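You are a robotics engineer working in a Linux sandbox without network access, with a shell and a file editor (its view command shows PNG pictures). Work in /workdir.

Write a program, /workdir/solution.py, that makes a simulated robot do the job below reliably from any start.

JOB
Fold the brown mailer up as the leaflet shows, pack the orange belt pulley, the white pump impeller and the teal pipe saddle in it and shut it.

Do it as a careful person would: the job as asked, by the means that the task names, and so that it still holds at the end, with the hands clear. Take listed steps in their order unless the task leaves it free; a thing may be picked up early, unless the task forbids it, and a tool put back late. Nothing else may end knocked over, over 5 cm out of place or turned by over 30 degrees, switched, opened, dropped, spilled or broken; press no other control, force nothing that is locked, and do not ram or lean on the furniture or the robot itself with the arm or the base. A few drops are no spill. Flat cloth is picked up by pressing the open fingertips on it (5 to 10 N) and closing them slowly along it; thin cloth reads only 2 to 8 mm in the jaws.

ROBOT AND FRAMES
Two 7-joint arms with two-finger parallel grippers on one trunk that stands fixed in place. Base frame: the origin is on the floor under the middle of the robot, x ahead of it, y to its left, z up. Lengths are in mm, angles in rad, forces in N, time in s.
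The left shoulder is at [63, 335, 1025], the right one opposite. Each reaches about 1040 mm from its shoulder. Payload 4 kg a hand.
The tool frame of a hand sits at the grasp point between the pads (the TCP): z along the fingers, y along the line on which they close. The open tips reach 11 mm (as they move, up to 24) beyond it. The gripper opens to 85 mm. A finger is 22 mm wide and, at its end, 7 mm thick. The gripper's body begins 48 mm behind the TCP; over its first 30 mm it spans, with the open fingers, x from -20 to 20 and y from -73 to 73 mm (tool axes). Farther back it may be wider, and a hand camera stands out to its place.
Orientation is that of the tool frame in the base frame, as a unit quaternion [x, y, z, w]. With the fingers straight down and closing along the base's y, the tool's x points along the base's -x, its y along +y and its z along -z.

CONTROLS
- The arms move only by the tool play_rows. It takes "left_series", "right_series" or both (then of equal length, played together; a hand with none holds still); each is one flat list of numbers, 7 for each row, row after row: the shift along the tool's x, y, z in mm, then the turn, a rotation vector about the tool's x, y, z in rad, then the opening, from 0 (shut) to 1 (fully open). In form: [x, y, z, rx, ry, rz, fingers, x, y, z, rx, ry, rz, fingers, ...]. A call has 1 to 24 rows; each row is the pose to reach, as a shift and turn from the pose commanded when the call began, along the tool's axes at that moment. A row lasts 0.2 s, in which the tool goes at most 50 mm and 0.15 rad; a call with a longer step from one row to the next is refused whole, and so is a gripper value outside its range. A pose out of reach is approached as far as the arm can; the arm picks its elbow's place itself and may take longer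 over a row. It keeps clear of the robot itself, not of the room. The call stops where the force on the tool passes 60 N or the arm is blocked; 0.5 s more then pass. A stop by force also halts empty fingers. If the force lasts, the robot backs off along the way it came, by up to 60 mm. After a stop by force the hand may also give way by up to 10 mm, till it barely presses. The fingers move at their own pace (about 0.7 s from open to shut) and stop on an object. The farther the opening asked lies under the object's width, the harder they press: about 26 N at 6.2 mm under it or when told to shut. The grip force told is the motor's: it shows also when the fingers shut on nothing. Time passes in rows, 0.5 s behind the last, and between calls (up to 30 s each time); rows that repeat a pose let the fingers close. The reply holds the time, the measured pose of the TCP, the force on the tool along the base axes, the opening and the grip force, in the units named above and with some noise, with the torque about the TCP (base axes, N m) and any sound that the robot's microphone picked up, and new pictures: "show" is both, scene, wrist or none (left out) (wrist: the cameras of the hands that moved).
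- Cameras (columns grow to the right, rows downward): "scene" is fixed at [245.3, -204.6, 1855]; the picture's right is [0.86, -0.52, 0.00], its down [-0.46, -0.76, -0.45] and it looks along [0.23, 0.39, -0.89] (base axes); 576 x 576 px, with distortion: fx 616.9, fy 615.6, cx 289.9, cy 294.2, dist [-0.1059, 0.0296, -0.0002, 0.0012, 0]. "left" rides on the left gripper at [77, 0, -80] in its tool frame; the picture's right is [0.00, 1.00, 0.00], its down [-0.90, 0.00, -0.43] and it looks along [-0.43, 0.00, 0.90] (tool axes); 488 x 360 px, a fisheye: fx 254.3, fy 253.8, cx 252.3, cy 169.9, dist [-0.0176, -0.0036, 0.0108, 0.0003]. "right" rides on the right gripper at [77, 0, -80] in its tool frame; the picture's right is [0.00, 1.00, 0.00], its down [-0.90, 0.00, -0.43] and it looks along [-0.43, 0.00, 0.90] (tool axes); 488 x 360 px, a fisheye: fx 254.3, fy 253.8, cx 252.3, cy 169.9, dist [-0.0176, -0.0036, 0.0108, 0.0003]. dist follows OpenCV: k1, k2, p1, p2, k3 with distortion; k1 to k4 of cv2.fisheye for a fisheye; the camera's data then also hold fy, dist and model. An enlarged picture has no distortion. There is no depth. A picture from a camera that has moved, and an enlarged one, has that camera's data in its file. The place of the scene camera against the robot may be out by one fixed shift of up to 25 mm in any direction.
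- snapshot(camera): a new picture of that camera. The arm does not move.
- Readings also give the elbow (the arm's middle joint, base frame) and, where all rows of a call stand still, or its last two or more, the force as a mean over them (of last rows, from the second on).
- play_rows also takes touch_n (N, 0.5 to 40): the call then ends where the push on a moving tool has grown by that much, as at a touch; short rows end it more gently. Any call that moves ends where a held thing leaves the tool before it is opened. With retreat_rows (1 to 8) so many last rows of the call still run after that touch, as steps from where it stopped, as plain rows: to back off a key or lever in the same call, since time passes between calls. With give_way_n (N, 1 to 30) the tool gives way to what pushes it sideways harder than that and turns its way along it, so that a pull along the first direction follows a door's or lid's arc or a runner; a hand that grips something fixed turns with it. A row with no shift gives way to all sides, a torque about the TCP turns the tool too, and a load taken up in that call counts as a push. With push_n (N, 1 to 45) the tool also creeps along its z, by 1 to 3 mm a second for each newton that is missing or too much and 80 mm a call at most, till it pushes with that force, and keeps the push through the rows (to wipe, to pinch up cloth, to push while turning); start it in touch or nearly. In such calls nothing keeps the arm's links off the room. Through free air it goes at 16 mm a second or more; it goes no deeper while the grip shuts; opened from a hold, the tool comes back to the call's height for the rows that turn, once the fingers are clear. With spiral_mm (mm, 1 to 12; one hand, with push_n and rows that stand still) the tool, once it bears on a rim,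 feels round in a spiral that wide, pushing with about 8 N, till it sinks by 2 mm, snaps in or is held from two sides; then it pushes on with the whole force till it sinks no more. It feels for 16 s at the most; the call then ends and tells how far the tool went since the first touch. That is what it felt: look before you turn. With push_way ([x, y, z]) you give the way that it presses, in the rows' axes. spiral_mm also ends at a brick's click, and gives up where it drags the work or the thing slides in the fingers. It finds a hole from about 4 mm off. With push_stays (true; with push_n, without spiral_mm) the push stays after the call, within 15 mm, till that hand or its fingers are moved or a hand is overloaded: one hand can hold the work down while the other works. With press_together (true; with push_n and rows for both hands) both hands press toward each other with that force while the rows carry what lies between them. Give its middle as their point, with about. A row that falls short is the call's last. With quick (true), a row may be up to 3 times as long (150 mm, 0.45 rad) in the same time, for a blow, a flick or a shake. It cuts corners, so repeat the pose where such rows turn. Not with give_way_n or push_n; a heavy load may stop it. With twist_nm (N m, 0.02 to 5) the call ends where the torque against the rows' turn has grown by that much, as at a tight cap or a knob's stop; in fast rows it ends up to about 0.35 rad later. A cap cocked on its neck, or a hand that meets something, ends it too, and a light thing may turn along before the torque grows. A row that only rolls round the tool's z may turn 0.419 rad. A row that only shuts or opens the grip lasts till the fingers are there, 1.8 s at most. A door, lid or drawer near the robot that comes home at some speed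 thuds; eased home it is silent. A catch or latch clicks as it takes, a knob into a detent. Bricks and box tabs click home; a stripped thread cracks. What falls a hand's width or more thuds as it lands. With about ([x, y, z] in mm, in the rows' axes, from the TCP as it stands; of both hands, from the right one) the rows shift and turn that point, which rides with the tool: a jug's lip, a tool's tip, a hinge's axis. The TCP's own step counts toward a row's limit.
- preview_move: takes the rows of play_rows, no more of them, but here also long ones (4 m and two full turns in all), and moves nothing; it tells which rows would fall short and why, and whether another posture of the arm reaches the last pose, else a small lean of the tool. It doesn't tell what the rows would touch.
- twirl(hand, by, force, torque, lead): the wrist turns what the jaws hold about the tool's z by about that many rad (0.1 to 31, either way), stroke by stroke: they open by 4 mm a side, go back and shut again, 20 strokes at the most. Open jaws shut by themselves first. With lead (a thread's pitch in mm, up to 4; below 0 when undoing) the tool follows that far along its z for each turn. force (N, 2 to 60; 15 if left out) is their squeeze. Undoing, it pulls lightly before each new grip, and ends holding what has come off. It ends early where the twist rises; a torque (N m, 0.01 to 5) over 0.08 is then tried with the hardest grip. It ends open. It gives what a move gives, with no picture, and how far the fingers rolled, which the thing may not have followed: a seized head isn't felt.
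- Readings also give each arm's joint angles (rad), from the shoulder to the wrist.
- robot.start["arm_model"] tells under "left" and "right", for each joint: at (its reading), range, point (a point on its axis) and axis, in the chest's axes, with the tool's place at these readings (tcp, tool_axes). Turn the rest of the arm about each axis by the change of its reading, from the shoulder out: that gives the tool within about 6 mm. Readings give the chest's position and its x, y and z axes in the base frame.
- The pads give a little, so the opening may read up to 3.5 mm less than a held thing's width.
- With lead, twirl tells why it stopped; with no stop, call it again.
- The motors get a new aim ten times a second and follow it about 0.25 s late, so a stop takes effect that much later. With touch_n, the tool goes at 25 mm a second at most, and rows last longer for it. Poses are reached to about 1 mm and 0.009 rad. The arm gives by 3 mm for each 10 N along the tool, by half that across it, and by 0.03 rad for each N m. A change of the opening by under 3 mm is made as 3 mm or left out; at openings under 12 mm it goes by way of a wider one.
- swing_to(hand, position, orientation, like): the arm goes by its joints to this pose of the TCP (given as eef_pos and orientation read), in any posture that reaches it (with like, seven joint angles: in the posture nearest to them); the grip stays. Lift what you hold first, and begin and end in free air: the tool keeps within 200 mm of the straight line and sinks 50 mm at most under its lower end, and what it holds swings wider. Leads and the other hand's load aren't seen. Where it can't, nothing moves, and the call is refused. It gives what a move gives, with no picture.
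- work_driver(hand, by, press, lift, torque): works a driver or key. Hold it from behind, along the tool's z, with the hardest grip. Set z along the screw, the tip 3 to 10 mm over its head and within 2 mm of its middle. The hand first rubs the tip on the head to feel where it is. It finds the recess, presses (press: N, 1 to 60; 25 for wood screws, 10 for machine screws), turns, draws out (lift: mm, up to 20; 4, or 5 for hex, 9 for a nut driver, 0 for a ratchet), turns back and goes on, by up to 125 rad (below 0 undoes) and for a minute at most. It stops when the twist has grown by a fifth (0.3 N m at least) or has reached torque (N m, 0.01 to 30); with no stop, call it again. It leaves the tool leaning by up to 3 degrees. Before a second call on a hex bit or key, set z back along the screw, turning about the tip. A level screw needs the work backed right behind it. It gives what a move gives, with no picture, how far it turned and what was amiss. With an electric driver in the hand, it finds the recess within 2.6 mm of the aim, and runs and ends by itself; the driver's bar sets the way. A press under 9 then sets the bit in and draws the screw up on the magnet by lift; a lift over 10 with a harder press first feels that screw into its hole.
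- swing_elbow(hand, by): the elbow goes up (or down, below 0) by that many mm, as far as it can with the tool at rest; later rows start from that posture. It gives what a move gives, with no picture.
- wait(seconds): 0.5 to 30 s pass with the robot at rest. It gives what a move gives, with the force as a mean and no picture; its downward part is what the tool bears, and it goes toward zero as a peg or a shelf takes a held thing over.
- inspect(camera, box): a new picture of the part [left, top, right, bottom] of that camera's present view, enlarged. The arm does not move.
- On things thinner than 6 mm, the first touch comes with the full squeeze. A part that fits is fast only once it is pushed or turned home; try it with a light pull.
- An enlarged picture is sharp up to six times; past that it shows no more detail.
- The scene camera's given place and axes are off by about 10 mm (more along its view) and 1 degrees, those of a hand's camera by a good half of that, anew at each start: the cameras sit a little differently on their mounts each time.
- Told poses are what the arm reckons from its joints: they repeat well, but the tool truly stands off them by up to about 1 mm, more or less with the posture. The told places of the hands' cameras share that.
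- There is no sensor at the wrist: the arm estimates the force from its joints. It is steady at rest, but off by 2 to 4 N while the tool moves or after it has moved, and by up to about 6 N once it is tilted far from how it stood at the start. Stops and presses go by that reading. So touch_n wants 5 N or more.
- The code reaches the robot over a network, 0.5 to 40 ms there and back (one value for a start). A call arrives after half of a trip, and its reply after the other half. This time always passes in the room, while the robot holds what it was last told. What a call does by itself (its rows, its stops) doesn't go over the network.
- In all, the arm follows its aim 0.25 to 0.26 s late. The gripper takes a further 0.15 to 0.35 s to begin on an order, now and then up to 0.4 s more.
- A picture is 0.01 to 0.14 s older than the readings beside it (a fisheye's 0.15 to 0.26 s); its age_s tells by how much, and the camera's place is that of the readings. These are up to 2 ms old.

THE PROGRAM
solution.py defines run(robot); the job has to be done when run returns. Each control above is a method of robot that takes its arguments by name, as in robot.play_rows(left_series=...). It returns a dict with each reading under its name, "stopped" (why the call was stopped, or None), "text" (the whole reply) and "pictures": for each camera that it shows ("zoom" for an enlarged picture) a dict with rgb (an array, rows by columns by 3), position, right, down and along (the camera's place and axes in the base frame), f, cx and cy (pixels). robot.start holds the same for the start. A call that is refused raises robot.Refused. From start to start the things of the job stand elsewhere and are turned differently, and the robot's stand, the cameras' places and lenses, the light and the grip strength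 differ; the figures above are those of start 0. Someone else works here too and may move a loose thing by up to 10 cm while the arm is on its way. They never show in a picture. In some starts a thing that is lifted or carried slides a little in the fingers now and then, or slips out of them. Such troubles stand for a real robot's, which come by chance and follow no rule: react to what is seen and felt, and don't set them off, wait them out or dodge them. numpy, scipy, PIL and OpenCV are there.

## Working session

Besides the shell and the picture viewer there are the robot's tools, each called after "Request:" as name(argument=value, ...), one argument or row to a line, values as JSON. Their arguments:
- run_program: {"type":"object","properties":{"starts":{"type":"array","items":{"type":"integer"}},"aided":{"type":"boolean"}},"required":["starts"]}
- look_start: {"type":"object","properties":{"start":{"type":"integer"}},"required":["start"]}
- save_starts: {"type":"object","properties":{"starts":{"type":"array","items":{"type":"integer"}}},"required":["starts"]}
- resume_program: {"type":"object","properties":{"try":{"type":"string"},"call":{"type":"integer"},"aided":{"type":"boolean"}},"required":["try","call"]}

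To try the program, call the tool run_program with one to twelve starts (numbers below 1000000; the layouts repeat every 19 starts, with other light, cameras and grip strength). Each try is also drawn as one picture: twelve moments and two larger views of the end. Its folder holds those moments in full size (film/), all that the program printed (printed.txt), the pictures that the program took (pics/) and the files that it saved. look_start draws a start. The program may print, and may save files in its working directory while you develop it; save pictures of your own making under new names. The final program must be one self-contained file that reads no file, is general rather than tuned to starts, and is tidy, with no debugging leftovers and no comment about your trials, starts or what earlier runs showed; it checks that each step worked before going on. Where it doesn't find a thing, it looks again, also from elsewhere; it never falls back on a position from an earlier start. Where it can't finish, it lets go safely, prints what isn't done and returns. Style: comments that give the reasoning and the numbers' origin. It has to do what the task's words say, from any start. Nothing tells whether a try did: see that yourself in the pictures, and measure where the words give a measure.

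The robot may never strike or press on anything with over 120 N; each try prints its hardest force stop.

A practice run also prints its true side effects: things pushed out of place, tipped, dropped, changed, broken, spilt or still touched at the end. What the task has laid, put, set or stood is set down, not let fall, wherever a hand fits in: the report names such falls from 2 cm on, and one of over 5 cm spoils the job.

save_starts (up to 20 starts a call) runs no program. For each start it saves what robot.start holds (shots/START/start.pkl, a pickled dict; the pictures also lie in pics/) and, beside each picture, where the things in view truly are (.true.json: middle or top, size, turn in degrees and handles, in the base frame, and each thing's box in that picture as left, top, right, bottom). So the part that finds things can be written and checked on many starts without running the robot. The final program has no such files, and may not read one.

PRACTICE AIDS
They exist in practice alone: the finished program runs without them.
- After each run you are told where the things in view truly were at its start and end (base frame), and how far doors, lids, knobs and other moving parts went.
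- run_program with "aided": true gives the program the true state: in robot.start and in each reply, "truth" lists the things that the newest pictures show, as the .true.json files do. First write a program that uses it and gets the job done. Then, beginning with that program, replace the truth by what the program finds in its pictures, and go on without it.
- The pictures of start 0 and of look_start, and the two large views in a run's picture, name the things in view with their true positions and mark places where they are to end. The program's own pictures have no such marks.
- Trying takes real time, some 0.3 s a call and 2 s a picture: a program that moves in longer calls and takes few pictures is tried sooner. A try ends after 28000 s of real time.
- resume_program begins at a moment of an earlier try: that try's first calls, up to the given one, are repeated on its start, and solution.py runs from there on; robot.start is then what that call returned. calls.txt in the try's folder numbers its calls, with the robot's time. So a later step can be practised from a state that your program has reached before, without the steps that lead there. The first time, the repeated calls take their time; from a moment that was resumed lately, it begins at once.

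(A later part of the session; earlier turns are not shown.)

```bash
cd /workdir && cat src/g_walls.py src/h_sides.py
```

```text
    # ---- the front wall
    # Flat card gives no hold, so the blank is slid until its front wall stands 24 mm over the
    # table's edge, where a finger gets under it.

    @staticmethod
    def cage(box, spots, wider=0.0, z=-1.5):
        """Shut fingertips in two cut-outs of the blank. They have to bear on the table, or the
        card would slip under them."""
        poses = {}
        for hand, (u, v) in spots.items():
            aside = np.sign(v) * wider * (abs(v) < 100)
            poses[hand] = box.pose((SIDE[hand] * (u + wider), v + aside, z))
        return poses

    def plan_drag(self):
        """The cut-outs and the way to the edge that leave most room to the blank and the arms."""
        notch, front, rear = (123.5, 124.5), (143.6, -65.5), (143.6, 65.5)
        plans = []
        for y in range(100, 320, 20):
            goal = self.square_at(self.edge + LID_V - 24, y)
            later = self.want({"right": [self.front_grip(goal)], "left": [self.floor_hold(goal)]})
            for bulge in ((0, 0), (0, 40), (0, 80), (0, -40), (-30, 0), (30, 0), (-30, 60), (30, 60)):
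                way = [self.box.between(goal, k).moved(np.array([*bulge, 0]) * np.sin(np.pi * k))
                       for k in np.linspace(0, 1, 11)]
                drawback = later + self.crowding(way[1:]) + 0.03 * (abs(y - 170) + np.hypot(*bulge))
                for rank, spots in enumerate(({"right": notch, "left": notch}, {"right": front, "left": rear})):
                    cages = [self.cage(box, spots, 12, z) for box in way[::2] for z in (0, 170)]
                    off_table = max(self.edge + 15 - pose.tip[0] for cage in cages for pose in cage.values())
                    want = self.want({hand: [cage[hand] for cage in cages] for hand in SIDE})
                    plans.append((drawback + want + 2 * max(off_table, 0) + 2 * rank, spots, way))
        return min(plans, key=lambda plan: plan[0])[1:]

    def bring_to_edge(self):
        hands = self.hands
        spots, way = self.plan_drag()
        for hand in SIDE:
            self.ready(hand, *[self.cage(box, spots)[hand] for box in way[::5]])
        for _ in range(5):
            hands.go({hand: [pose] for hand, pose in self.cage(self.box, spots, 12, 170).items()}, step=45)
            planned = self.box
            self.look(*SIDE)
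            if abs(self.box.origin[0] - way[-1].origin[0]) < 7 and abs(self.box.yaw - SQUARE) < 4:
                return
            spots, way = self.plan_drag()
            if np.linalg.norm(self.box.origin - planned.origin) > 15:
                continue                 # it has been moved: look again from the new place
            hands.go({hand: [pose.back(170), pose.back(15)]
                      for hand, pose in self.cage(self.box, spots, 12).items()}, step=45)
            cages = [self.cage(self.box, spots, 12)] + [self.cage(box, spots) for box in way]
            cages.append(self.cage(way[-1], spots, 8, 0))
            hands.go({hand: [cage[hand] for cage in cages] for hand in SIDE}, step=9)
            self.box = way[-1]
        raise Trouble("the blank was not brought to the table's edge")

    @staticmethod
    def along_front(box, angle, aslant):
        """Axes of a hand whose jaws fit a front wall at this angle. It slants to the right in
        the wall's plane, and its camera is on the left."""
        return turn(box.axes[:, 0] * (90 - angle) * DEG) @ box.attitude(aslant, 0, 180)

    def front_grip(self, box):
        return Pose(box.bent({"front": FIRST_GRIP}).on("front", 38, 32 - LID_V),
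                    self.along_front(box, FIRST_GRIP, 19))

    @staticmethod
    def floor_hold(box):
        return box.pose((-30, 10, CARD), 8, 135)

    def raise_front_wall(self):
        """The left hand presses the floor down; the right lifts the wall on one finger and takes it."""
        hands, box = self.hands, self.box
        axes, hold = self.front_grip(box).axes, self.floor_hold(box)
        across = box.bent({"front": FIRST_GRIP}).frame("front")[0][:, 2]

        def under(angle):
            deep, gap = (np.interp(angle, [0, FIRST_GRIP], ends) for ends in ([13, 32], [50, 16]))
            rim = box.bent({"front": angle}).on("front", 38, -LID_V, -CARD / 2)
            return Pose(rim + np.cross(across, box.axes[:, 0]) * deep + across * gap / 2, axes, gap)

        grip = self.front_grip(box)
        self.ready("right", under(0), self.walked(box, grip, *WALK), self.walked(box, grip, 0, 90))
        hands.move("left", hold.back(60), hold.back(8))
        hands.move("left", hold.moved(-6 * UP), step=5)
        start = under(0).moved(-7 * across)
        hands.move("right", start.back(40).raised(box.origin[2] + 110), start.back(40), step=45)
        hands.move("right", start, *map(under, span(0, FIRST_GRIP, 6)), step=8)
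        hands.move("right", self.front_grip(box), step=3)
        hands.jaws("right", 0)
        hands.move("left", hold.back(30), box.pose((-150, 60, 170), 25, 170))
        if not 1.5 < hands.width("right") < 7:
            raise Trouble("the front wall is not in the jaws")
        self.box = box.bent({"front": FIRST_GRIP})
        self.look("left", creases=["front"])

    # ---- the back wall

    def carry(self, hand, goal):
        """Slide the mailer over the table by the wall that the hand holds."""
        grip = self.hands.aim[hand]
        self.hands.move(hand, *[grip.riding(self.box, self.box.between(goal, k)) for k in (0.5, 1)], step=12)
        self.box = goal

    @staticmethod
    def walked(box, grip, floor, wall):
        """The grip on the front wall, with the floor turned up about the back crease and the
        wall at an angle to the table."""
        axis = -box.axes[:, 0]
        grip = grip.hinged(box.at(0, -FLOOR_V, CARD / 2), axis, wall - floor - FIRST_GRIP)
        return grip.hinged(box.at(0, FLOOR_V, CARD / 2), axis, floor)

    @staticmethod
    def tuck_hold(box):
        return box.pose((-35, 240, CARD), 25, 170)

    def find_place(self, places, poses, points=RIM):
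        """The best of some places (x, y, drawback) to slide the mailer to, for the poses that the
        hands will need there."""
        def drawback(place):
            goal = self.square_at(*place[:2])
            way = [self.box.between(goal, k) for k in (0.25, 0.5, 0.75, 1)]
            return place[2] + self.crowding(way, points) + self.want(poses(goal))

        return self.square_at(*min(places, key=drawback)[:2])

    def fold_back_wall(self):
        """No finger gets under the back wall, so it is held down and the floor is turned over
        it. A crease keeps about 0.6 of its bend, and at 140 degrees the ears meet the sides."""
        hands, (top, slant) = self.hands, WALK
        x, y = self.box.origin[:2]

        def poses(box):
            grip = self.front_grip(box)
            return {"right": [grip, self.walked(box, grip, top, slant)], "left": [self.tuck_hold(box)]}

        self.carry("right", self.find_place(
            [(a, y + b, 0.02 * abs(a - 360) + 0.03 * abs(b))
             for a in range(300, 400, 15) for b in range(-100, 101, 20)], poses))
        box, grip, hold = self.box, hands.aim["right"], self.tuck_hold(self.box)
        hands.move("left", hold.back(100), hold.back(10))
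        hands.move("left", hold.moved(-7 * UP), step=5)
        hands.move("right", *[self.walked(box, grip, a, np.interp(a, [0, top], [FIRST_GRIP, slant]))
                              for a in span(0, top, 6)], step=10)
        st('walk')
        hands.wait(5)
        hands.move("right", *[self.walked(box, grip, a, slant) for a in span(top, 86, 6)], step=10)
        st('back')
        hands.move("left", hold.back(30), hold.back(30).moved(box.axes @ [-200, 0, 100]))
        hands.move("right", *[self.walked(box, grip, a, np.interp(a, [0, 86], [91, slant]))
                              for a in span(86, 0, 6)], step=10)
        self.box = box.bent({"front": 90, "back": 70})

    # ---- the ears and the sides
    # One hand holds the front wall upright, and the mailer with it; the other folds at its own side.

    def make_room_for_sides(self):
        swept = np.vstack([RIM[np.abs(RIM[:, 1]) < 55],
                           [(s * u, v, 0) for s in (1, -1) for u, v in ((270, 15), (270, -15), (100, 170))]])

        def poses(box):
            ends = {hand: [box.pose((s * 60, 0, 25), 12, -90), box.pose((s * 262, 0, 12), 55, mirrored(hand, 0))]
                    for hand, s in SIDE.items()}
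            ends["right"].append(self.lowered(box, self.upright_grip(box, "right"))[-1])
            return ends

        self.carry("right", self.find_place(
            [(x, y, 0.1 * abs(x - 450) + 0.03 * abs(y - 160))
             for x in range(405, 500, 15) for y in range(60, 340, 10)], poses, swept))

    @staticmethod
    def behind_back_wall(box, hand, angle):
        """The finger comes in from the side, under the lid, and moves to the middle as the wall
        goes over, where its push does not twist the mailer."""
        u, height, lean, toward = (np.interp(angle, [92, 135], ends)
                                   for ends in ([66, 10], [50, 61], [55, 30], [22, 70]))
        return box.bent({"back": angle}).behind(
            "back", SIDE[hand] * u, FLOOR_V + height, box.attitude(lean, mirrored(hand, toward), 90))

    @staticmethod
    def lowered(box, grip):
        """The way of a hand that takes the upright front wall down to 50 degrees."""
        return [grip.hinged(box.at(0, -FLOOR_V, CARD / 2), box.axes[:, 0], a) for a in span(0, 40, 8)]

    def overbend_back_wall(self):
        """To stand upright later, the wall has to go past 150 degrees once. That bends its ears
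        back and takes about 25 N, for which the arm gives by 15 degrees."""
        hands = self.hands

        def pushed(first, last):
            return [self.behind_back_wall(self.box, "left", a) for a in span(first, last, 8)]

        self.peek("left", 90, pushed(50, 170) + pushed(170, 60), ["back"])
        lowered = self.lowered(self.box, hands.aim["right"])
        start = pushed(self.box.angles["back"] - 14, 90)[0]
        hands.go({"right": lowered, "left": [start.moved(self.box.axes @ [-90, 20, 0])]})
        hands.move("left", start, step=25)
        hands.move("left", *pushed(self.box.angles["back"] - 14, 170), step=8)
        hands.wait(6)
        st('overbent')
        # The ears now stand back, so the hand leaves behind them.
        hands.move("left", *pushed(170, 70), step=8)
        st('released')
        behind = hands.aim["left"].moved(self.box.axes @ [0, 30, -15])
        hands.go({"right": lowered[::-1], "left": [behind, behind.moved(self.box.axes @ [-110, 0, 0])]}, step=25)
        self.box = self.box.bent({"back": 76, "lid": -6, "left back ear": -18, "right back ear": -18})

    @staticmethod
    def upright_grip(box, hand):
        """Slanted outward, to leave the middle to the other hand. Both cameras are on the left,
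        far from the wrists' stops."""
        u, aslant = (32, 28) if hand == "right" else (-49, 27)
        return box.pose((u, -FLOOR_V, 41), aslant, mirrored(hand, 0), 180)

    def hand_over(self, hand):
        """The front wall would spring back, so the other hand lets go only when this one holds."""
        hands, other = self.hands, OTHER[hand]
        grip = self.upright_grip(self.box, hand).jaws(32)
        self.ready(hand, grip)
        hands.move(hand, grip.back(110), step=45)
        hands.move(hand, grip, step=15)
        hands.jaws(hand, 0)
        if not 1.5 < hands.width(hand) < 7:
            raise Trouble("the front wall is not in the jaws")
        self.let_go(other)

    def let_go(self, hand, gap=30):
        self.hands.jaws(hand, gap, loose=True)
        self.hands.move(hand, self.hands.aim[hand].back(110), loose=True)
        self.retire(hand)

    def fold_ears(self, hand):
        """Each ear is pushed round to 160 degrees and springs back to about 92."""
        hands, s = self.hands, SIDE[hand]
        walls = {f"{hand} front ear": -FLOOR_V - 14, f"{hand} back ear": FLOOR_V + 14}

        def pushing(name, angle):
            return self.box.bent({name: angle}).behind(
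                name, s * (EAR_U + 38), walls[name], self.box.attitude(55, mirrored(hand, 0), 90))

        self.peek(hand, 90, [pushing(name, a) for name in walls for a in (-20, 160, 65)],
                  ["back", "lid", f"{hand} back ear"])
        st('peek '+err(self))
        aside = self.box.axes @ [s * 48, 0, 15]
        for name in walls:
            first = self.box.angles[name] - 20
            hands.move(hand, pushing(name, first).moved(aside), step=40)
            hands.move(hand, *[pushing(name, a) for a in span(first, 160, 10)], step=10)
            st(name)
            hands.wait(4)
            hands.move(hand, *[pushing(name, a) for a in span(160, 65, 10)], pushing(name, 65).moved(aside), step=10)
            self.box = self.box.bent({name: 91})

    def nudge_back_wall(self, hand):
        """Friction holds a crease anywhere within 7 degrees of its rest. The back wall is set to the
        upper end, or its ear would prop up the side wall's top."""
        hands, aside = self.hands, self.box.axes @ [SIDE[hand] * 90, 10, 0]
        way = [self.behind_back_wall(self.box, hand, a) for a in span(60, 92, 8)]
        hands.move(hand, way[0].moved(aside), way[0], step=25)
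        hands.move(hand, *way, step=6)
        st('nudged')
        hands.wait(2)
        hands.move(hand, *way[:1:-1], step=4)
        hands.move(hand, way[2].moved(aside), step=25)
        self.box = self.box.bent({"back": 86})

    def side_axes(self, hand, lean):
        """Leaning outward, or else 12 degrees to the front to clear the lid."""
        forward = turn(self.box.axes[:, 0] * np.interp(lean, [0, 55], [12, 0]) * DEG)
        return forward @ self.box.attitude(lean, mirrored(hand, 0), -90)

    def finger(self, hand, u, z, lean, gap=0.0):
        """The pose with the outer finger's end at (u, z), halfway along the hand's side."""
        inward = self.box.axes @ [-SIDE[hand] * np.cos(lean * DEG), 0, np.sin(lean * DEG)]
        return Pose(self.box.at(SIDE[hand] * u, 0, z) + inward * gap / 2, self.side_axes(hand, lean), gap)

    def curl_side(self, hand):
        """An open finger would be folded in by the stiff new creases, so the shut tip breaks them first."""
        hands, s, holder = self.hands, SIDE[hand], OTHER[hand]
        outer, top, inner = (f"{hand} {name}" for name in ("outer", "top", "inner"))

        def finger(*place):
            return self.finger(hand, *place)

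        def curling(a, b, c, r, lean):
            return self.box.bent({outer: a, top: b, inner: c}).behind(
                inner, s * (INNER_U + r), 0, self.side_axes(hand, lean))

        self.peek(hand, -90, [finger(262, 12, 55), finger(47, 109, 55), finger(45, 40, 15), finger(47, 109, 55),
                              finger(150, 50, 55), finger(70, 76, 50), finger(62, 40, 0), finger(84, 14, 0)],
                  ["back", "lid"])
        st('peek '+err(self))
        box, grip = self.box, hands.aim[holder]

        def rolled(angle):
            return grip.hinged(box.at(-s * FLOOR_U, 0, CARD / 2), -s * box.axes[:, 1], angle)

        # The holder rolls the mailer a little, so that a finger gets under the side.
        hands.go({hand: [finger(262, 90, 45), finger(262, 12, 55)], holder: [grip, rolled(12)]}, step=35)
        st('rolled')
        hands.move(hand, finger(212, 12, 55), step=15)
        hands.go({hand: [finger(210, 35, 55), curling(20, 12, 10, 50, 55)], holder: [rolled(6), grip]}, step=8)
        curl = [(35, 15, 12, 49, 55), (50, 19, 15, 48, 55), (70, 24, 19, 46, 55), (90, 30, 24, 45, 55),
                (90, 50, 40, 44, 40), (90, 65, 52, 44, 25), (90, 80, 62, 44, 15)]
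        hands.move(hand, *[curling(*stage) for stage in curl], step=11)
        st('curled')
        hands.wait(3)
        hands.move(hand, *[curling(*stage) for stage in (curl[-2], curl[-3], (75, 40, 35, 44, 55))], step=17)

    def lock_side(self, hand):
        """Roll the side over the ears and send its tab home. True if it clicked."""
        hands, s, clicks = self.hands, SIDE[hand], self.hands.clicks

        def finger(*place):
            return self.finger(hand, *place)

        def raising(angle, r, gap, lean):
            point = self.box.bent({f"{hand} outer": angle}).on(f"{hand} outer", s * (FLOOR_U + r), 0, -2.7)
            u, _, z = (point - self.box.origin) @ self.box.axes
            return finger(s * u, z, lean, gap)

        hands.move(hand, finger(130, 125, 55), finger(185, 125, 55), raising(28, 120, 64, 55), step=17)
        # The outer finger stands the wall up; the inner one comes down on the flap and draws it in.
        hands.move(hand, *[raising(*stage) for stage in (
            (30, 80, 70, 55), (35, 52, 70, 55), (50, 50, 70, 55), (65, 50, 70, 55), (75, 48, 70, 50),
            (85, 48, 70, 50), (91, 48, 70, 50), (91, 44, 64, 25), (91, 38, 56, 0))], step=8, loose=True)
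        st('l0')
        # The tab rubs over the floor on its way to the slot, and jams unless pushed from close by.
        hands.move(hand, *[finger(91, z, 0, gap) for gap, z in (
            (50, 33), (44, 27), (44, 23), (37, 18), (31, 14), (31, 13), (26, 13), (22, 13), (18, 13), (14, 13))],
            step=6, loose=True)
        for _ in range(4):
            hands.move(hand, finger(90, 14, 0, 14), loose=True)
            hands.move(hand, *[finger(90, 14, 0, 10).jaws(0)] * 6, loose=True)
            st('shut')
            if hands.width(hand) < 12:
                break
            hands.jaws(hand, hands.width(hand) + 4, loose=True)
        hands.jaws(hand, 30, loose=True)
        hands.move(hand, hands.aim[hand].back(90), loose=True)
        above = Pose(self.box.at(s * 84, -5, 100), self.side_axes(hand, 0))
        hands.move(hand, above, above, above, above.moved(-22 * UP), loose=True)
        hands.move(hand, *[above.moved(-38 * UP)] * 2, step=3, loose=True)
        st('pressed')
        hands.move(hand, above.moved(30 * UP), loose=True)
        return hands.clicks > clicks

    def fold_side(self, hand):
        self.curl_side(hand)
        if not any(self.lock_side(hand) for _ in range(3)):
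            raise Trouble(f"the {hand} side wall's tab did not click")
        self.box = self.box.bent({f"{hand} outer": 90, f"{hand} top": 93, f"{hand} inner": 87, "back": 89})

    @staticmethod
    def side_grip(box, hand):
        """Leaning forward, clear of the lid's wing."""
        return box.pose((SIDE[hand] * 85, -15, 46), 25, -90, -90)

    def hold_side(self, hand):
        hands, grip = self.hands, self.side_grip(self.box, hand).jaws(34)
        hands.move(hand, grip.back(90))
        hands.move(hand, grip, step=15)
        hands.jaws(hand, 0)
        if not 7 < hands.width(hand) < 14:
            raise Trouble("the side wall is not in the jaws")
```

```bash
cd /workdir && cat dev/drv.py dev/aid.py dev/geo.py dev/z.py dev/pk.py dev/load.py dev/t15.py; grep -n "^def " dev/p0.py
```

```text
# ---- dev driver
import time,traceback,glob,os
PICS=[]
_photo=Job.photo
def photo(self,hand):
    p=_photo(self,hand); PICS.append(dict(shot=p.shot,hand=hand,balls=self.hands.balls(),n=SPY.n,truth={k:v for k,v in SPY.T.items()},seen=set(SPY.seen),mount=self.cameras[hand].mount.copy(),box=self.box and (self.box.origin,self.box.yaw,self.box.angles))); return p
Job.photo=photo
def st(tag):
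    if 'brown mailer' in SPY.T: SPY.st(tag)
    else: log('#%d'%SPY.n,tag)
def err(job):
    if 'brown mailer' not in SPY.T or job.box is None: return ''
    m=SPY.mailer(); b=job.box
    return 'err %s %.1f %s'%((m.axes.T@(b.origin-m.origin)).round(1).tolist(),b.yaw-m.yaw,{n:round(b.angles[n]-m.angles[n]) for n in CREASES if abs(b.angles[n]-m.angles[n])>2.5 and n in SPY.seen})
def plain(x):
    if type(x).__name__ in('Pose','Mailer','Camera','Room'): return ('@'+type(x).__name__,{k:plain(v) for k,v in x.__dict__.items()})
    if isinstance(x,dict): return {k:plain(v) for k,v in x.items()}
    if isinstance(x,list): return [plain(v) for v in x]
    return x
def unplain(x):
    if isinstance(x,tuple) and len(x)==2 and isinstance(x[0],str) and x[0][:1]=='@':
        c=globals()[x[0][1:]]; o=c.__new__(c); o.__dict__.update({k:unplain(v) for k,v in x[1].items()}); return o
    if isinstance(x,dict): return {k:unplain(v) for k,v in x.items()}
    if isinstance(x,list): return [unplain(v) for v in x]
    return x
def drive(robot,stages,resume=None):
    global SPY,JOB
    SPY=Spy(robot); JOB=job=Job(SPY)
    if resume:
        S=unplain(pickle.load(open(glob.glob('/workdir/runs/%s*/state_%d.pkl'%resume)[0],'rb'))); SPY.n=resume[1]; SPY.T={**S.pop('T'),**SPY.T}; job.hands.aim=S.pop('aim'); job.__dict__.update(S)
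    try:
        for s in stages:
            s=s if isinstance(s,tuple) else (s,)
            t=time.time(); getattr(job,s[0])(*s[1:]); st('== '+' '.join(map(str,s))+' %.0fs '%(time.time()-t)+err(job))
            pickle.dump(plain({**{k:v for k,v in job.__dict__.items() if k!='hands'},'aim':job.hands.aim,'T':SPY.T}),open('state_%d.pkl'%SPY.n,'wb'))
    except Exception as e:
        st('FAILED'); log(''.join(traceback.format_exc().splitlines(True)[-9:]) if not isinstance(e,Trouble) else repr(e)+' '+' '.join(f.name+':%d'%f.lineno for f in traceback.extract_tb(e.__traceback__)))
    pickle.dump(PICS,open('pics.pkl','wb'))

# ---- dev: truth and logging
import pickle
np.set_printoptions(precision=1, suppress=True, linewidth=200)
LOG=open('log.txt','w')
def log(*a): print(*a,file=LOG,flush=True)
def short_name(n):
    n=n.replace('brown mailer ','')
    return {'front wall':'front','back wall':'back','tuck flap':'tuck'}.get(n,n.replace('lid wing','wing').replace('outer wall','outer').replace('wall top','top').replace('inner wall','inner'))
class Spy:
    def __init__(s,robot,n0=0):
        s.r=robot; s.Refused=robot.Refused; s.start=dict(robot.start); s.T={}; s.seen=set(); s.n=n0; s.last=robot.start; s.minhh=1e9; s.minq=(9,''); s.minel=1e9
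        if 'arm_model' not in s.start: s.start.update(MODEL)
        s.note(s.start)
    def note(s,r):
        if r.get('truth'): s.seen=set()
        for t in r.get('truth') or []: s.T[short_name(t['name'])]=t; s.seen.add(short_name(t['name']))
        if 'left_eef_pos' in r:
            s.last=r; P=[]
            for h in SIDE:
                ax=Rotation.from_quat(r[h+'_orientation']).as_matrix(); g=min(85,r[h+'_grip_width'])
                P.append(Pose(r[h+'_eef_pos']+ax[:,2]*finger_reach(g),ax,g))
                q=np.array(r[h+'_joint angles']); lim=np.array(MODEL['arm_model'][h]['range'])
                mg=np.minimum(q-lim[:,0],lim[:,1]-q); s.minq=min(s.minq,(mg.min(),h[0]+str(mg.argmin()+1))); s.minel=min(s.minel,r[h+'_elbow'][2])
            s.P=P; s.minhh=min(s.minhh,hh_dist(*P))
            ex=[x for x in r['text'].split('\n') if not x.startswith(('clock','left_','right_','chest','left joints','right joints')) and 'as much as was asked' not in x]
            if ex: log('   #%d'%s.n,' '.join(ex)[:230])
        return r
    def __getattr__(s,name):
        def f(**k):
            s.n+=1
            return s.note(getattr(s.r,name)(**k))
        return f
    def mailer(s):
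        T=s.T; m=T['brown mailer']; A={n:T[n]['now'] for n in CREASES if n in T}
        return Mailer([m['centre'][0],m['centre'][1],740.],m['yaw'],A)
    def st(s,tag,ref=None):
        m=s.mailer(); t=s.T['brown mailer']; ref=ref or m
        ab=lambda n:''.join(w[0] for w in n.split()) if ' ' in n else n
        a=' '.join('%s%s%.0f'%(ab(n),'=' if n in s.seen else '~',v) for n,v in m.angles.items() if abs(v)>1.5)
        hs=' '.join('%s%s d%s f%s g%.0f'%(h[0].upper(),(m.axes.T@(P.tip-m.origin)).round(0).astype(int).tolist(),(m.axes.T@(P.tcp-JOB.hands.aim[h].tcp)).round(0).astype(int).tolist(),(m.axes.T@s.last[h+'_force']).round(0).astype(int).tolist(),s.last[h+'_grip_width']) for h,P in zip(SIDE,s.P)).replace(', ',',')
        log('#%d'%s.n,tag,'|',a,'|',[int(x) for x in t['centre']],int(t['yaw']),t['tilt'],'|',hs,'| hh%.0f q%.2f%s el%.0f sw%d,%d'%(s.minhh,*s.minq,s.minel,*[swivel_of(Chain(s.start,h),s.last[h+'_joint angles']) for h in SIDE]))
        s.minhh=1e9; s.minq=(9,''); s.minel=1e9

# ---- dev: collision model
def hand_spheres(P):
    w=P.gap; t=finger_reach(w); S=[]
    def seg(a,b,r,n):
        for k in np.linspace(0,1,n): S.append((*(np.array(a,float)*(1-k)+np.array(b,float)*k),r))
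    a=np.arctan2(37,44)-np.arcsin((w/2-5.5)/57.5)
    dy,dz=30.6+31.5*np.cos(a)+4.1*np.sin(a),-83.5+31.5*np.sin(a)-4.1*np.cos(a)
    for s in (1,-1):
        for x in (-7.7,0,7.7): seg((x,s*(w/2+3.3),t-3.3),(x,s*(w/2+3.3),t-37),3.3,8)
        for x in (-7,7):
            seg((x,s*(w/2+7.5),t-44.5),(x,s*(w/2+25.5),t-51),6.5,4)
            seg((x,s*(w/2+25.5),t-51),(x,s*dy,dz),7,7)
        for x in (-13.5,13.5): seg((x,s*(w/2+7.5),t-44.5),(x,s*13.2,-77.5),6,8)
        seg((0,s*dy,dz),(0,s*30,-84),10,4)
        seg((0,s*15,-63),(0,s*24,-85),16,3)
    seg((0,0,-108),(0,0,-140),38,3); seg((0,0,-170),(0,0,-310),44,6)
    seg((83,0,-92),(83,0,-92),21,1); seg((65,0,-105),(40,0,-115),12,3)
    seg((55,-28,-165),(55,28,-165),23,4); seg((-45,0,-125),(-45,0,-125),20,1)
    S=np.array(S); return S[:,:3]@P.axes.T+P.tcp,S[:,3],S[:,2]>t-38
def hh_dist(A,B):
    a,ra,_=hand_spheres(A); b,rb,_=hand_spheres(B)
    return (np.linalg.norm(a[:,None]-b[None],axis=2)-ra[:,None]-rb[None]).min()
def hm_dist(P,m,skip=(),table=True):
    """least clearance of hand to panels; pads are ignored for panels in skip"""
    c,r,pad=hand_spheres(P); out={}
    for n in PANELS:
        R,t=m.frame(n); l=(c-t)@R; poly=np.array(PANELS[n][3],np.float32)
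        d2=np.array([max(0,-cv2.pointPolygonTest(poly,(float(x),float(y)),True)) for x,y in l[:,:2]])
        d=np.hypot(d2,np.maximum(0,np.abs(l[:,2])-1.5))-r
        if n in skip: d=d[~pad]
        out[n]=d.min()
    out['table']=(c[:,2]-r-m.origin[2])[~pad].min()
    return out
def worst(d,n=2): return ' '.join('%s %.0f'%(k,v) for k,v in sorted(d.items(),key=lambda x:x[1])[:n])
def draw(m,poses,size=420,az=-60,el=25,scale=1.0,centre=(0,20,90)):
    view=m.axes@np.array([np.cos(el*DEG)*np.cos(az*DEG),np.cos(el*DEG)*np.sin(az*DEG),np.sin(el*DEG)])
    ex=unit(np.cross(UP,view)); ey=np.cross(view,ex); c0=m.at(*centre)
    pr=lambda P:np.stack([(P-c0)@ex*scale+size/2,size/2-(P-c0)@ey*scale],-1)
    im=np.full((size,size,3),235,np.uint8); zb=np.full((size,size),-1e9); yy,xx=np.mgrid[:size,:size]
    X=(xx-size/2)/scale; Y=(size/2-yy)/scale
    for n in PANELS:
        o=m.outline(n); nn=m.frame(n)[0][:,2]; k=np.zeros((size,size),np.uint8); q=pr(o).round().astype(np.int32)
        cv2.fillPoly(k,[q],1); cv2.polylines(k,[q],True,2)
        den=nn@view; den=den if abs(den)>0.02 else 0.02
        z=np.clip(((o[0]-c0)@nn-X*(ex@nn)-Y*(ey@nn))/den,((o-c0)@view).min(),((o-c0)@view).max()); ok=(k>0)&(z>zb); zb[ok]=z[ok]
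        im[ok]=np.array([110,160,210])*(0.6+0.4*abs(nn@unit([0.3,-0.4,0.8]))); im[ok&(k==2)]=(20,40,80)
    for P,col in zip(poses,((200,120,60),(60,160,60))):
        c,r,pad=hand_spheres(P)
        for ci,ri in zip(c,r):
            d=ri*ri-(X-(ci-c0)@ex)**2-(Y-(ci-c0)@ey)**2; z=np.sqrt(np.maximum(d,0)); ok=(d>0)&(z+(ci-c0)@view>zb)
            zb[ok]=(z+(ci-c0)@view)[ok]; im[ok]=np.array(col)*(0.5+0.5*z[ok]/ri)[:,None]
    return im
def forward(c,q):
    R,t,points=np.eye(3),np.zeros(3),[]
    for point,axis,angle in zip(c.points,c.axes,q-c.zero):
        points.append(R@point+t); R=R@turn(axis*angle); t=points[-1]-R@point
    return R@c.tcp+t,R@c.tool,np.array(points)
def swivel_of(c,q):
    P=forward(c,np.array(q))[2]; sh,el,wr=P[1],P[3],P[5]; line=unit(wr-sh); up=unit(UP-line*line[2]); e=el-sh; e=e-line*(e@line)
    return c.side*np.arctan2(line@np.cross(up,e),up@e)/DEG
def follow(c,q,poses):
    """min-norm IK along poses; returns joint history"""
    q=np.array(q,float); out=[]
    for P in poses:
        while True:
            R,t,pts,axs=np.eye(3),np.zeros(3),[],[]
            for point,axis,angle in zip(c.points,c.axes,q-c.zero):
                pts.append(R@point+t); axs.append(R@axis); R=R@turn(axis*angle); t=pts[-1]-R@point
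            tcp=R@c.tcp+t; e=np.r_[(P.tcp-tcp)/1000,turn_of(P.axes@(R@c.tool).T)]
            if np.abs(e).max()<2e-3: break
            J=np.vstack([np.cross(axs,(tcp-np.array(pts))/1000).T,np.array(axs).T]); e*=min(1,0.012/np.linalg.norm(e[:3]),0.04/(np.linalg.norm(e[3:])+1e-9))
            q=q+J.T@np.linalg.solve(J@J.T+1e-5*np.eye(6),e); out.append(q.copy())
            if len(out)>5000: return np.array(out)
    return np.array(out)

def zoom_parts(self):
    hands=self.hands
    for name in PARTS:
        c=np.array(SPY.T[name]['centre'],float)
        for k,eye in enumerate(([ -20,0,170],[-120,60,120])):
            pose=gaze(c+eye,c,0 if k==0 else 180)
            hands.swing('right',pose); p=self.photo('right')
            pos,ax=p.place(); x,y=p.pixels(((c-pos)@ax)[None]); x,y=float(x[0]),float(y[0])
            hands.call('inspect',camera='right',box=[x-55,y-55,x+55,y+55])
Job.zoom_parts=zoom_parts
exec(open('dev/load.py').read())
def robot_balls(now):
    B=[]
    for h in SIDE:
        ax=Rotation.from_quat(now[h+'_orientation']).as_matrix(); g=min(85,now[h+'_grip_width'])
        P=Pose(now[h+'_eef_pos']+ax[:,2]*finger_reach(g),ax,g); B.append(hand_balls(P))
        B.append(np.c_[np.linspace(P.back(334).tip,now[h+'_elbow'],6),[70]*6])
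    return np.vstack(B)
def overlay(pic,m=None):
    im=(255*(pic.shot['rgb'][...,::-1]/255.)**0.8).astype(np.uint8).copy(); im[pic.clear<0.5,2]=np.minimum(255,im[pic.clear<0.5,2]+60.)
    if m is not None:
        pos,ax=pic.place()
        for n in PANELS:
            o=m.outline(n,1.5); o=np.vstack([np.linspace(a,b,6) for a,b in zip(o,np.roll(o,-1,0))])
            cv2.polylines(im,[np.int32(np.c_[pic.pixels((o-pos)@ax)]*16)],True,(0,255,0),1,cv2.LINE_AA,4)
    return im
def sheet(ims,cols,name='pics/v.png',k=1):
    ims=list(ims); h=max(i.shape[0] for i in ims); w=max(i.shape[1] for i in ims); ims=[cv2.copyMakeBorder(i,0,h-i.shape[0],0,w-i.shape[1],0) for i in ims]
    while len(ims)%cols: ims.append(ims[0]*0)
    o=np.vstack([np.hstack(ims[i:i+cols]) for i in range(0,len(ims),cols)]); cv2.imwrite(name,cv2.resize(o,None,fx=k,fy=k,interpolation=cv2.INTER_AREA))
def pictures(run):
    D=pickle.load(open(glob.glob(f'runs/{run}*/pics.pkl')[0],'rb')); cams={h:Camera() for h in SIDE}
    P=[Picture(d['shot'],cams[d['hand']],d['balls']) for d in D]
    for p,d in zip(P,D): p.d=d; cams[d['hand']].mount=d['mount']
    return P,cams
src=open('dev/drv.py').read(); exec(src[src.index('def plain'):src.index('def drive')])
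def state(run,n=None):
    fs=sorted(glob.glob(f'runs/{run}*/state_{n or "*"}.pkl'),key=lambda f:int(f.split('_')[-1][:-4])); return unplain(pickle.load(open(fs[-1],'rb')))
import glob
exec(compile(''.join(open(f).read() for f in sorted(glob.glob('src/[a-y]_*.py'))+['dev/model.py','dev/geo.py']),'src','exec'))
import pickle,json,time,sys
np.set_printoptions(precision=1, suppress=True, linewidth=200)
exec(open('dev/load.py').read())
A={'front':90,'back':89,'lid':-12}
for h in SIDE: A.update({f'{h} outer':90,f'{h} top':93,f'{h} inner':87,f'{h} front ear':90,f'{h} back ear':90})
m=Mailer([480,130,740],-90,A)
for u,v,tilt,gap in ((39,13,15,56),(39,13,18,56),(39,13,21,56),(39,13,24,56),(39,13,21,48),(0,-21,0,60),(0,-24,0,60)):
    P=m.pose((u,v,3+5+24*np.sin(tilt*DEG)),tilt,180,-90,gap)
    print(u,v,tilt,gap,[worst({k:x for k,x in hm_dist(P.back(b),m).items() if k not in('table','floor')},2) for b in (0,20,50)])
m=m.bent({'lid':0}); print(worst(hm_dist(m.pose((39,13,15),21,180,-90,56),m),4))
16:def hinged(pose,point,axis,deg):
18:def wall_axes(box,a,side):
23:def tip_against(point,normal,axes,gap=0):
28:def mir(hand,a): return a if hand=='right' else 180-a
29:def hold_chain(p,hand,gap=85):
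32:def ear(p,hand,wall,top=150,w=4,z=14,r=38):
45:def side(p,hand,shots=False,nudge=True):
75:def hold_chain2(p,hand,u=192):
78:def overbend(p,wall,top,A,u,w=3,r=52):
88:def park(p,hand,camera=None):
93:def ear_pinch(p,o):
101:def side2(p,hand,grip):
123:def hold_chain3(p,hand,u=190):
126:def overbend2(p,top,u=0,w=3,r=78):
137:def side3(p,hand,grip,shots=False,first=True):
173:def pinch_front(p,o):
178:def press_top(p,hand):
184:def wing(p,hand,top=165,d=38,r=42,give=14):
197:def close(p,hand,u=-30):
217:def hold_side(p,o):
221:def tuck_pinch(p,hand,top=125,r=38,u=50):
236:def wing2(p,hand,top=153,d=33,r=42,lean=65):
249:def hold_side2(p,o):
253:def leave(p,o):
255:def pinch_side(p,o):
262:def unpinch(p,o,grip):
264:def hold_top(p,o):
268:def close2(p,hand,u=0):
290:def close3(p,hand,u=12):
```

```bash
cd /workdir && sed -n 1,31p dev/p0.py && sed -n 217,315p dev/p0.py; ls runs | tail -5; cat runs/055*/log.txt | cut -c1-300
```

```text
# ---- dev: prototype helpers
class Proto:
    def __init__(s,robot,n0=0,gaps=None):
        s.spy=Spy(robot,n0); s.h=Hands(s.spy); s.st=s.spy.st
        for k,g in (gaps or {}).items(): s.h.take_reading(k,g)
        if 'brown mailer' not in s.spy.T: s.spy.snapshot(camera='scene')
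        s.see()
    def see(s): s.box=s.spy.mailer(); return s.box
    def att(s,lean,toward,camera,box=None):
        y=(box or s.box).yaw; return attitude(lean,toward+y,camera+y)
    def pose(s,p,lean=0,toward=0,camera=90,gap=0,box=None):
        return Pose((box or s.box).at(*p),s.att(lean,toward,camera,box),gap)
    def shot(s,*cams):
        for c in cams or ('scene',): s.spy.snapshot(camera=c)
def hinged(pose,point,axis,deg):
    R=turn(np.array(axis)*deg*DEG); return Pose(point+R@(pose.tip-point),R@pose.axes,pose.gap)
def wall_axes(box,a,side):
    """fingers along a front wall standing at a degrees, leaning sideways in its plane; camera to the left"""
    d=box.axes@np.array([0,-np.cos(a*DEG),np.sin(a*DEG)]); u=box.axes[:,0]
    z=-(d*np.cos(side*DEG)+u*np.sin(side*DEG)); x=-(u*np.cos(side*DEG)-d*np.sin(side*DEG))
    return np.array([x,np.cross(z,x),z]).T
def tip_against(point,normal,axes,gap=0):
    """closed fingertip whose foremost corner/edge along normal lies at point"""
    off=sum(axes[:,i]*np.clip(4*(axes[:,i]@normal),-1,1)*w for i,w in ((0,FINGER_X),(1,FINGER_Y)))
    reach=abs(axes[:,0]@normal)*FINGER_X+abs(axes[:,1]@normal)*FINGER_Y
    return Pose(point-off-normal*(reach-off@normal),axes,gap)
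def mir(hand,a): return a if hand=='right' else 180-a
def hold_chain(p,hand,gap=85):
    s=SIDE[hand]; hold=p.pose((s*175,18,3),camera=90,gap=gap)
    p.h.fly({hand:hold.back(15)},930); p.h.move(hand,hold.back(-8),step=5); p.st('hold')
def hold_side(p,o):
    h=p.h; s=SIDE[o]; p.see()
    hold=p.pose((s*92,0,69),30,mir(o,0),mir(o,180))
    h.fly({o:hold.back(40)},900); h.move(o,hold.moved(UP*6),step=15); h.move(o,hold.moved(-UP*17),step=5); p.st('held')
def tuck_pinch(p,hand,top=125,r=38,u=50):
    h=p.h; s=SIDE[hand]; b=p.see(); k=dict(loose=True)
    def at(a,gap=0,uu=u,lid=0):
        m=b.bent({'tuck':a,'lid':b.angles['lid']+lid}); R,t=m.frame('tuck'); z=-s*b.axes[:,0]; x=-R[:,1]
        return Pose(m.on('tuck',s*uu,TUCK_V+r),np.array([x,np.cross(z,x),z]).T,gap)
    t0=b.angles['tuck']
    h.swing(hand,at(t0,30,190)); p.st('swung')
    h.move(hand,at(t0,30,110),at(t0,30),step=20); p.st('in'); p.shot(hand)
    h.move(hand,*[at(t0,g) for g in (20,10,0,0,0)]); p.st('pinched')
    for a0,a1 in ((t0,40),(40,90),(90,top)):
        h.move(hand,*[at(a) for a in span(a0,a1,7)],step=10,**k); p.st('tuck%d'%a1)
    p.shot('scene'); h.wait(4)
    h.move(hand,*[at(a) for a in span(top,0.55*top,7)],step=10,**k); p.st('back')
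    a=0.55*top
    h.move(hand,at(a,24),at(a,24),at(a,24),at(a,24,190),step=25,**k); p.st('out')
def wing2(p,hand,top=153,d=33,r=42,lean=65):
    h=p.h; s=SIDE[hand]; b=p.see(); name=f'{hand} wing'
    def at(a):
        A=p.att(lean,mir(hand,np.interp(a,[0,90,160],[10,0,-10])),-90)
        m=b.bent({name:a,'lid':b.angles['lid']+np.interp(a,[0,30,90,160],[0,8,0,-4])}); n=m.frame(name)[0][:,2]
        return tip_against(m.on(name,s*(WING_U+r),LID_V+d,-1.5),n,A)
    out=b.axes[:,0]*s
    s0=at(-25); h.swing(hand,s0.moved(out*70+UP*30)); p.st('swung')
    h.move(hand,s0,step=15)
    for a0,a1 in ((-25,40),(40,100),(100,top)):
        h.move(hand,*[at(a) for a in span(a0,a1,10)],step=10); p.st(name+' %d'%a1)
    h.wait(6)
    h.move(hand,*[at(a) for a in span(top,65,10)],at(65).moved(out*90+UP*15),step=10); p.st('rel')
def hold_side2(p,o):
    h=p.h; s=SIDE[o]; p.see()
    hold=p.pose((s*91,-8,69),35,mir(o,-15),mir(o,180))
    h.swing(o,hold.jaws(0).back(110)); h.move(o,hold.moved(UP*8),step=25); h.move(o,hold.moved(-UP*10),step=5); p.st('held')
def leave(p,o):
    p.h.move(o,p.h.aim[o].moved(UP*20),p.h.aim[o].moved(UP*20).back(140),step=30)
def pinch_side(p,o):
    h=p.h; b=p.see(); s=SIDE[o]
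    grip=p.pose((s*85,-15,46),25,-90,mir(o,-90)+0,gap=34)
    grip=Pose(grip.tip,p.att(25,-90,-90 if o=='right' else 90),34)
    if o=='left': grip=Pose(grip.tip,p.att(25,-90,-90),34)
    h.swing(o,grip.back(90)); h.move(o,grip,step=15); h.move(o,*[grip.jaws(g) for g in (20,10,0,0,0)]); p.st('pinched')
    return grip.jaws(0)
def unpinch(p,o,grip):
    g=grip.jaws(30); p.h.move(o,g,g,g,g.back(90),g.back(90).moved(p.box.axes[:,0]*SIDE[o]*120),loose=True); p.st('unpinched')
def hold_top(p,o):
    h=p.h; s=SIDE[o]; p.see()
    hold=p.pose((s*92,0,69),18,mir(o,0),mir(o,0))
    h.swing(o,hold.moved(p.box.axes[:,0]*s*60+UP*60)); h.move(o,hold.moved(UP*8),step=25); h.move(o,hold.moved(-UP*14),step=5); p.st('held')
def close2(p,hand,u=0):
    h=p.h; o=OTHER[hand]; s=SIDE[hand]; b=p.see(); k=dict(loose=True)
    hold=h.aim[o]
    def at(th,ta,r=44):
        phi=th+ta; lean=np.interp(phi,[60,168],[0,-20]); A=turn(b.axes[:,0]*-lean*DEG)@p.att(15,mir(hand,0),mir(hand,0) if hand=='left' else 180-0)
        A=turn(b.axes[:,0]*-lean*DEG)@p.att(15,mir(hand,0),90 if False else mir(hand,0))
        m=b.bent({'lid':th+90-b.angles['back'],'tuck':ta})
        return tip_against(m.on('tuck',s*u,TUCK_V+r,-1.5),m.frame('tuck')[0][:,2],A)
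    t0=b.angles['tuck']; th0=b.angles['lid']+b.angles['back']-90
    far=at(th0,t0).moved(UP*70+b.axes[:,0]*s*260); h.move(hand,Pose(far.tip,h.aim[hand].axes,0)); h.swing(hand,far); h.move(hand,at(th0,t0).moved(UP*50),step=40); p.st('swung')
    for qs in (((th0,t0-8),(th0+8,t0+3),(25,80)),((33,90),),((40,102),),((45,113),),((50,114),),((55,114),),((60,113),),((66,110),)):
        h.move(hand,*[at(*q) for q in qs],step=8); p.st(str(qs[-1]))
    p.shot(hand,'scene')
    h.move(hand,h.aim[hand].moved(b.axes@[0,-22,5]),h.aim[hand].moved(b.axes@[0,-22,80]),step=10,**k); p.st('off')
    def top(th):
        m=b.bent({'lid':th+90-b.angles['back']}); return tip_against(m.on('lid',s*u,LID_V+85,-1.5),m.frame('lid')[0][:,2],p.att(15,mir(hand,0),mir(hand,0)))
    h.move(hand,top(45),step=20)
    for a in (70,80,90,94):
        h.move(hand,top(a),step=6); p.st('top%d'%a)
    h.wait(10)
    h.move(hand,top(90).moved(UP*60),step=8); p.st('rel')
    h.move(o,hold.moved(UP*25),hold.moved(UP*25).back(80)); h.wait(10); p.st('end'); p.shot(hand,'scene')
def close3(p,hand,u=12):
    h=p.h; o=OTHER[hand]; s=SIDE[hand]; b=p.see(); k=dict(loose=True)
    hold=h.aim[o]
    def at(th,ta,r,lean,wider=0):
        A=p.att(lean,-90,mir(hand,0)); m=b.bent({'lid':th+90-b.angles['back'],'tuck':ta})
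        B=m.on('tuck',s*u,TUCK_V+r,-1.5); n=m.frame('lid')[0][:,2]; y=b.axes@[0,np.cos(lean*DEG),np.sin(lean*DEG)]
        gap=(m.on('lid',0,TUCK_V,-1.5)-B)@n/(y@n)
        return Pose(B+y*gap/2,A,gap+wider)
    t0=b.angles['tuck']; th0=b.angles['lid']+b.angles['back']-90
    first=at(th0,t0,45,0,12)
    far=first.moved(UP*70+b.axes[:,0]*s*260); h.move(hand,Pose(far.tip,h.aim[hand].axes,0)); h.swing(hand,far); h.move(hand,first.moved(UP*30),step=40); p.st('swung')
    for qs in (((th0,t0,45,0,12),(th0+3,95,44,0,10),(th0+5,112,42,0,0)),((20,114,42,0),(30,114,42,5)),((40,115,42,10),(50,115,42,15)),((56,115,41,18),),((62,114,38,18),),((68,110,32,15),),((74,104,22,8),),((80,98,12,0),)):
        ps=[at(*q) for q in qs]
        h.move(hand,*ps,step=8,**k); p.st(str(qs[-1])+' gap%.0f'%ps[-1].gap)
        if qs[-1][0] in (50,68): p.shot(hand,'scene')
    def top(th,a,gap):
        m=b.bent({'lid':th+90-b.angles['back']}); return Pose(m.on('lid',s*u,TUCK_V-a,-1.5)-b.axes[:,1]*gap/2,p.att(0,0,mir(hand,0)),gap)
    g=h.aim[hand].gap
    h.move(hand,top(85,50,g),step=6,**k); p.st('85')
    h.move(hand,top(80,50,g).moved(UP*25),step=6,**k); p.st('let')
    h.move(hand,top(75,15,0).moved(UP*10),top(75,15,0).moved(UP*10),step=10,**k); p.st('over')
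    for a in (85,90,94):
        h.move(hand,top(a,15,0),step=4); p.st('top%d'%a)
    h.wait(10)
    h.move(hand,top(90,15,0).moved(UP*60),step=8); p.st('rel')
    h.move(o,hold.moved(UP*25),hold.moved(UP*25).back(80)); h.wait(10); p.st('end'); p.shot(hand,'scene')
066_start29
067_start29
068_start29
069_start29
070_start29
#229 swung | front=90 back=90 lid=5 tuck=68 rw=89 rt=92 lfe=90 lw=90 lo=90 lt=93 li=86 | [490, 138, 742] -91 0 | R[13,22,212] f[-1,-4,0] g54 L[-92,0,68] f[0,-6,30] g0 | hh76 q0.46r6 el1246
#230 (9.700000000000003, 112, 42, 0, 0) gap42 | front=90 back=90 lid=11 tuck=109 rw=89 rt=92 lfe=90 lw=90 lo=90 lt=93 li=86 | [490, 138, 741] -91 0 | R[12,19,147] f[-1,-3,2] g42 L[-92,0,68] f[1,-5,30] g0 | hh57 q0.49r7 el1270
#231 (30, 114, 42, 5) gap45 | front=90 back=91 lid=27 tuck=114 rw=89 rt=92 lfe=90 lw=90 lo=90 lt=93 li=86 | [490, 138, 741] -91 0 | R[12,-1,125] f[-2,-1,3] g45 L[-92,1,68] f[0,-5,29] g0 | hh41 q0.36r7 el1294
#232 (50, 115, 42, 15) gap49 | front=90 back=91 lid=47 tuck=114 rw=89 rt=92 lfe=90 lw=90 lo=90 lt=93 li=86 | [490, 138, 741] -91 0 | R[12,-13,100] f[-3,-2,1] g51 L[-92,1,68] f[0,-5,29] g0 | hh44 q0.15r7 el1316
#235 (56, 115, 41, 18) gap50 | front=90 back=91 lid=53 tuck=114 rw=89 rt=92 ri=87 lfe=90 lw=90 lo=90 lt=93 li=86 | [490, 138, 741] -91 0 | R[12,-15,93] f[-1,-4,1] g51 L[-92,1,68] f[0,-4,29] g0 | hh49 q0.08r7 el1318
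#236 (62, 114, 38, 18) gap51 | front=90 back=91 lid=58 tuck=113 rw=89 rt=92 ri=87 lfe=90 lw=90 lo=90 lt=93 li=86 | [490, 138, 741] -91 0 | R[12,-16,88] f[-1,-4,3] g51 L[-92,1,68] f[0,-4,29] g0 | hh49 q0.10r7 el1319
#237 (68, 110, 32, 15) gap53 | front=90 back=91 lid=64 tuck=107 rw=89 rt=92 ri=88 lfe=90 lw=90 lo=90 lt=93 li=86 | [490, 138, 741] -91 0 | R[12,-18,83] f[-4,-3,3] g55 L[-92,1,68] f[1,-4,29] g0 | hh45 q0.15r7 el1312
#240 (74, 104, 22, 8) gap57 | front=90 back=91 lid=71 tuck=104 rw=89 ro=90 rt=92 ri=88 lfe=90 lw=90 lo=90 lt=93 li~86 | [491, 138, 741] -91 0 | R[12,-19,80] f[-1,-6,3] g58 L[-92,0,68] f[1,-4,29] g0 | hh35 q0.29r7 el1296
#241 (80, 98, 12, 0) gap78 | front=90 back=90 lid=76 tuck=101 rw=89 ro=90 rt=91 ri=88 lfe=90 lw=90 lo=90 lt=93 li~86 | [491, 137, 741] -91 0 | R[12,-9,76] f[0,-3,2] g80 L[-93,1,68] f[0,-3,28] g0 | hh25 q0.43r7 el1263
#242 85 | front=90 back=91 lid=83 tuck=96 rw=89 ro=90 rt=91 ri=88 lfe=90 lw=90 lo=90 lt=93 li~86 | [490, 137, 741] -91 0 | R[12,-34,76] f[-1,-1,3] g80 L[-93,2,68] f[0,-3,29] g0 | hh35 q0.38r7 el1278
#243 let | front=90 back=91 lid=83 tuck=96 rw=89 ro=90 rt=91 ri=88 lfe=90 lw=90 lo=90 lt=93 li~86 | [490, 137, 741] -91 0 | R[11,-36,104] f[-1,-3,-1] g79 L[-93,2,68] f[0,-3,29] g0 | hh36 q0.40r7 el1289
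#244 over | front=90 back=91 lid=83 tuck=96 rw=89 ro=90 rt=91 ri=88 lfe=90 lw=90 lo=90 lt=93 li~86 | [491, 137, 741] -91 0 | R[12,-30,102] f[1,-3,-1] g0 L[-93,1,68] f[0,-3,29] g0 | hh36 q0.40r7 el1288
#245 top85 | front=90 back=91 lid=84 tuck=95 rw=89 ro=90 rt=91 ri=88 lfe=90 lw=90 lo=90 lt=93 li~86 | [491, 137, 741] -91 0 | R[12,-33,79] f[1,-1,0] g0 L[-93,1,68] f[0,-3,29] g0 | hh33 q0.39r7 el1281
#246 top90 | front=89 back=91 lid=89 tuck=90 rw=89 ro=90 rt=91 ri=88 lfe=90 lw=90 lo=90 lt=93 li~86 | [491, 137, 741] -91 0 | R[12,-33,71] f[-1,-2,2] g0 L[-93,1,68] f[0,-3,29] g0 | hh33 q0.39r7 el1278
#247 top94 | front=89 back=91 lid=92 tuck=88 rw=89 ro=90 rt=91 ri=88 lfe=90 lw=90 lo=90 lt=93 li~86 | [491, 137, 741] -91 0 | R[12,-34,67] f[-1,-5,6] g0 L[-93,1,68] f[0,-3,28] g0 | hh33 q0.38r7 el1277
#249 rel | front=89 back=91 lid=92 tuck=88 rw=89 ro=90 rt=91 ri=88 lfe=90 lw=90 lo=90 lt=93 li~86 | [491, 137, 741] -92 0 | R[12,-34,131] f[-3,-1,0] g0 L[-93,0,68] f[0,-2,28] g0 | hh33 q0.38r7 el1277
#251 end | front=89 back=91 lid=92 tuck=88 rw=89 ro=90 rt=91 ri=88 lfe=90 lw=90 lo=90 lt=93 li~86 | [490, 137, 741] -91 0 | R[11,-32,130] f[-2,-2,0] g0 L[-118,-1,156] f[0,-1,-2] g0 | hh58 q0.41r7 el1299
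```

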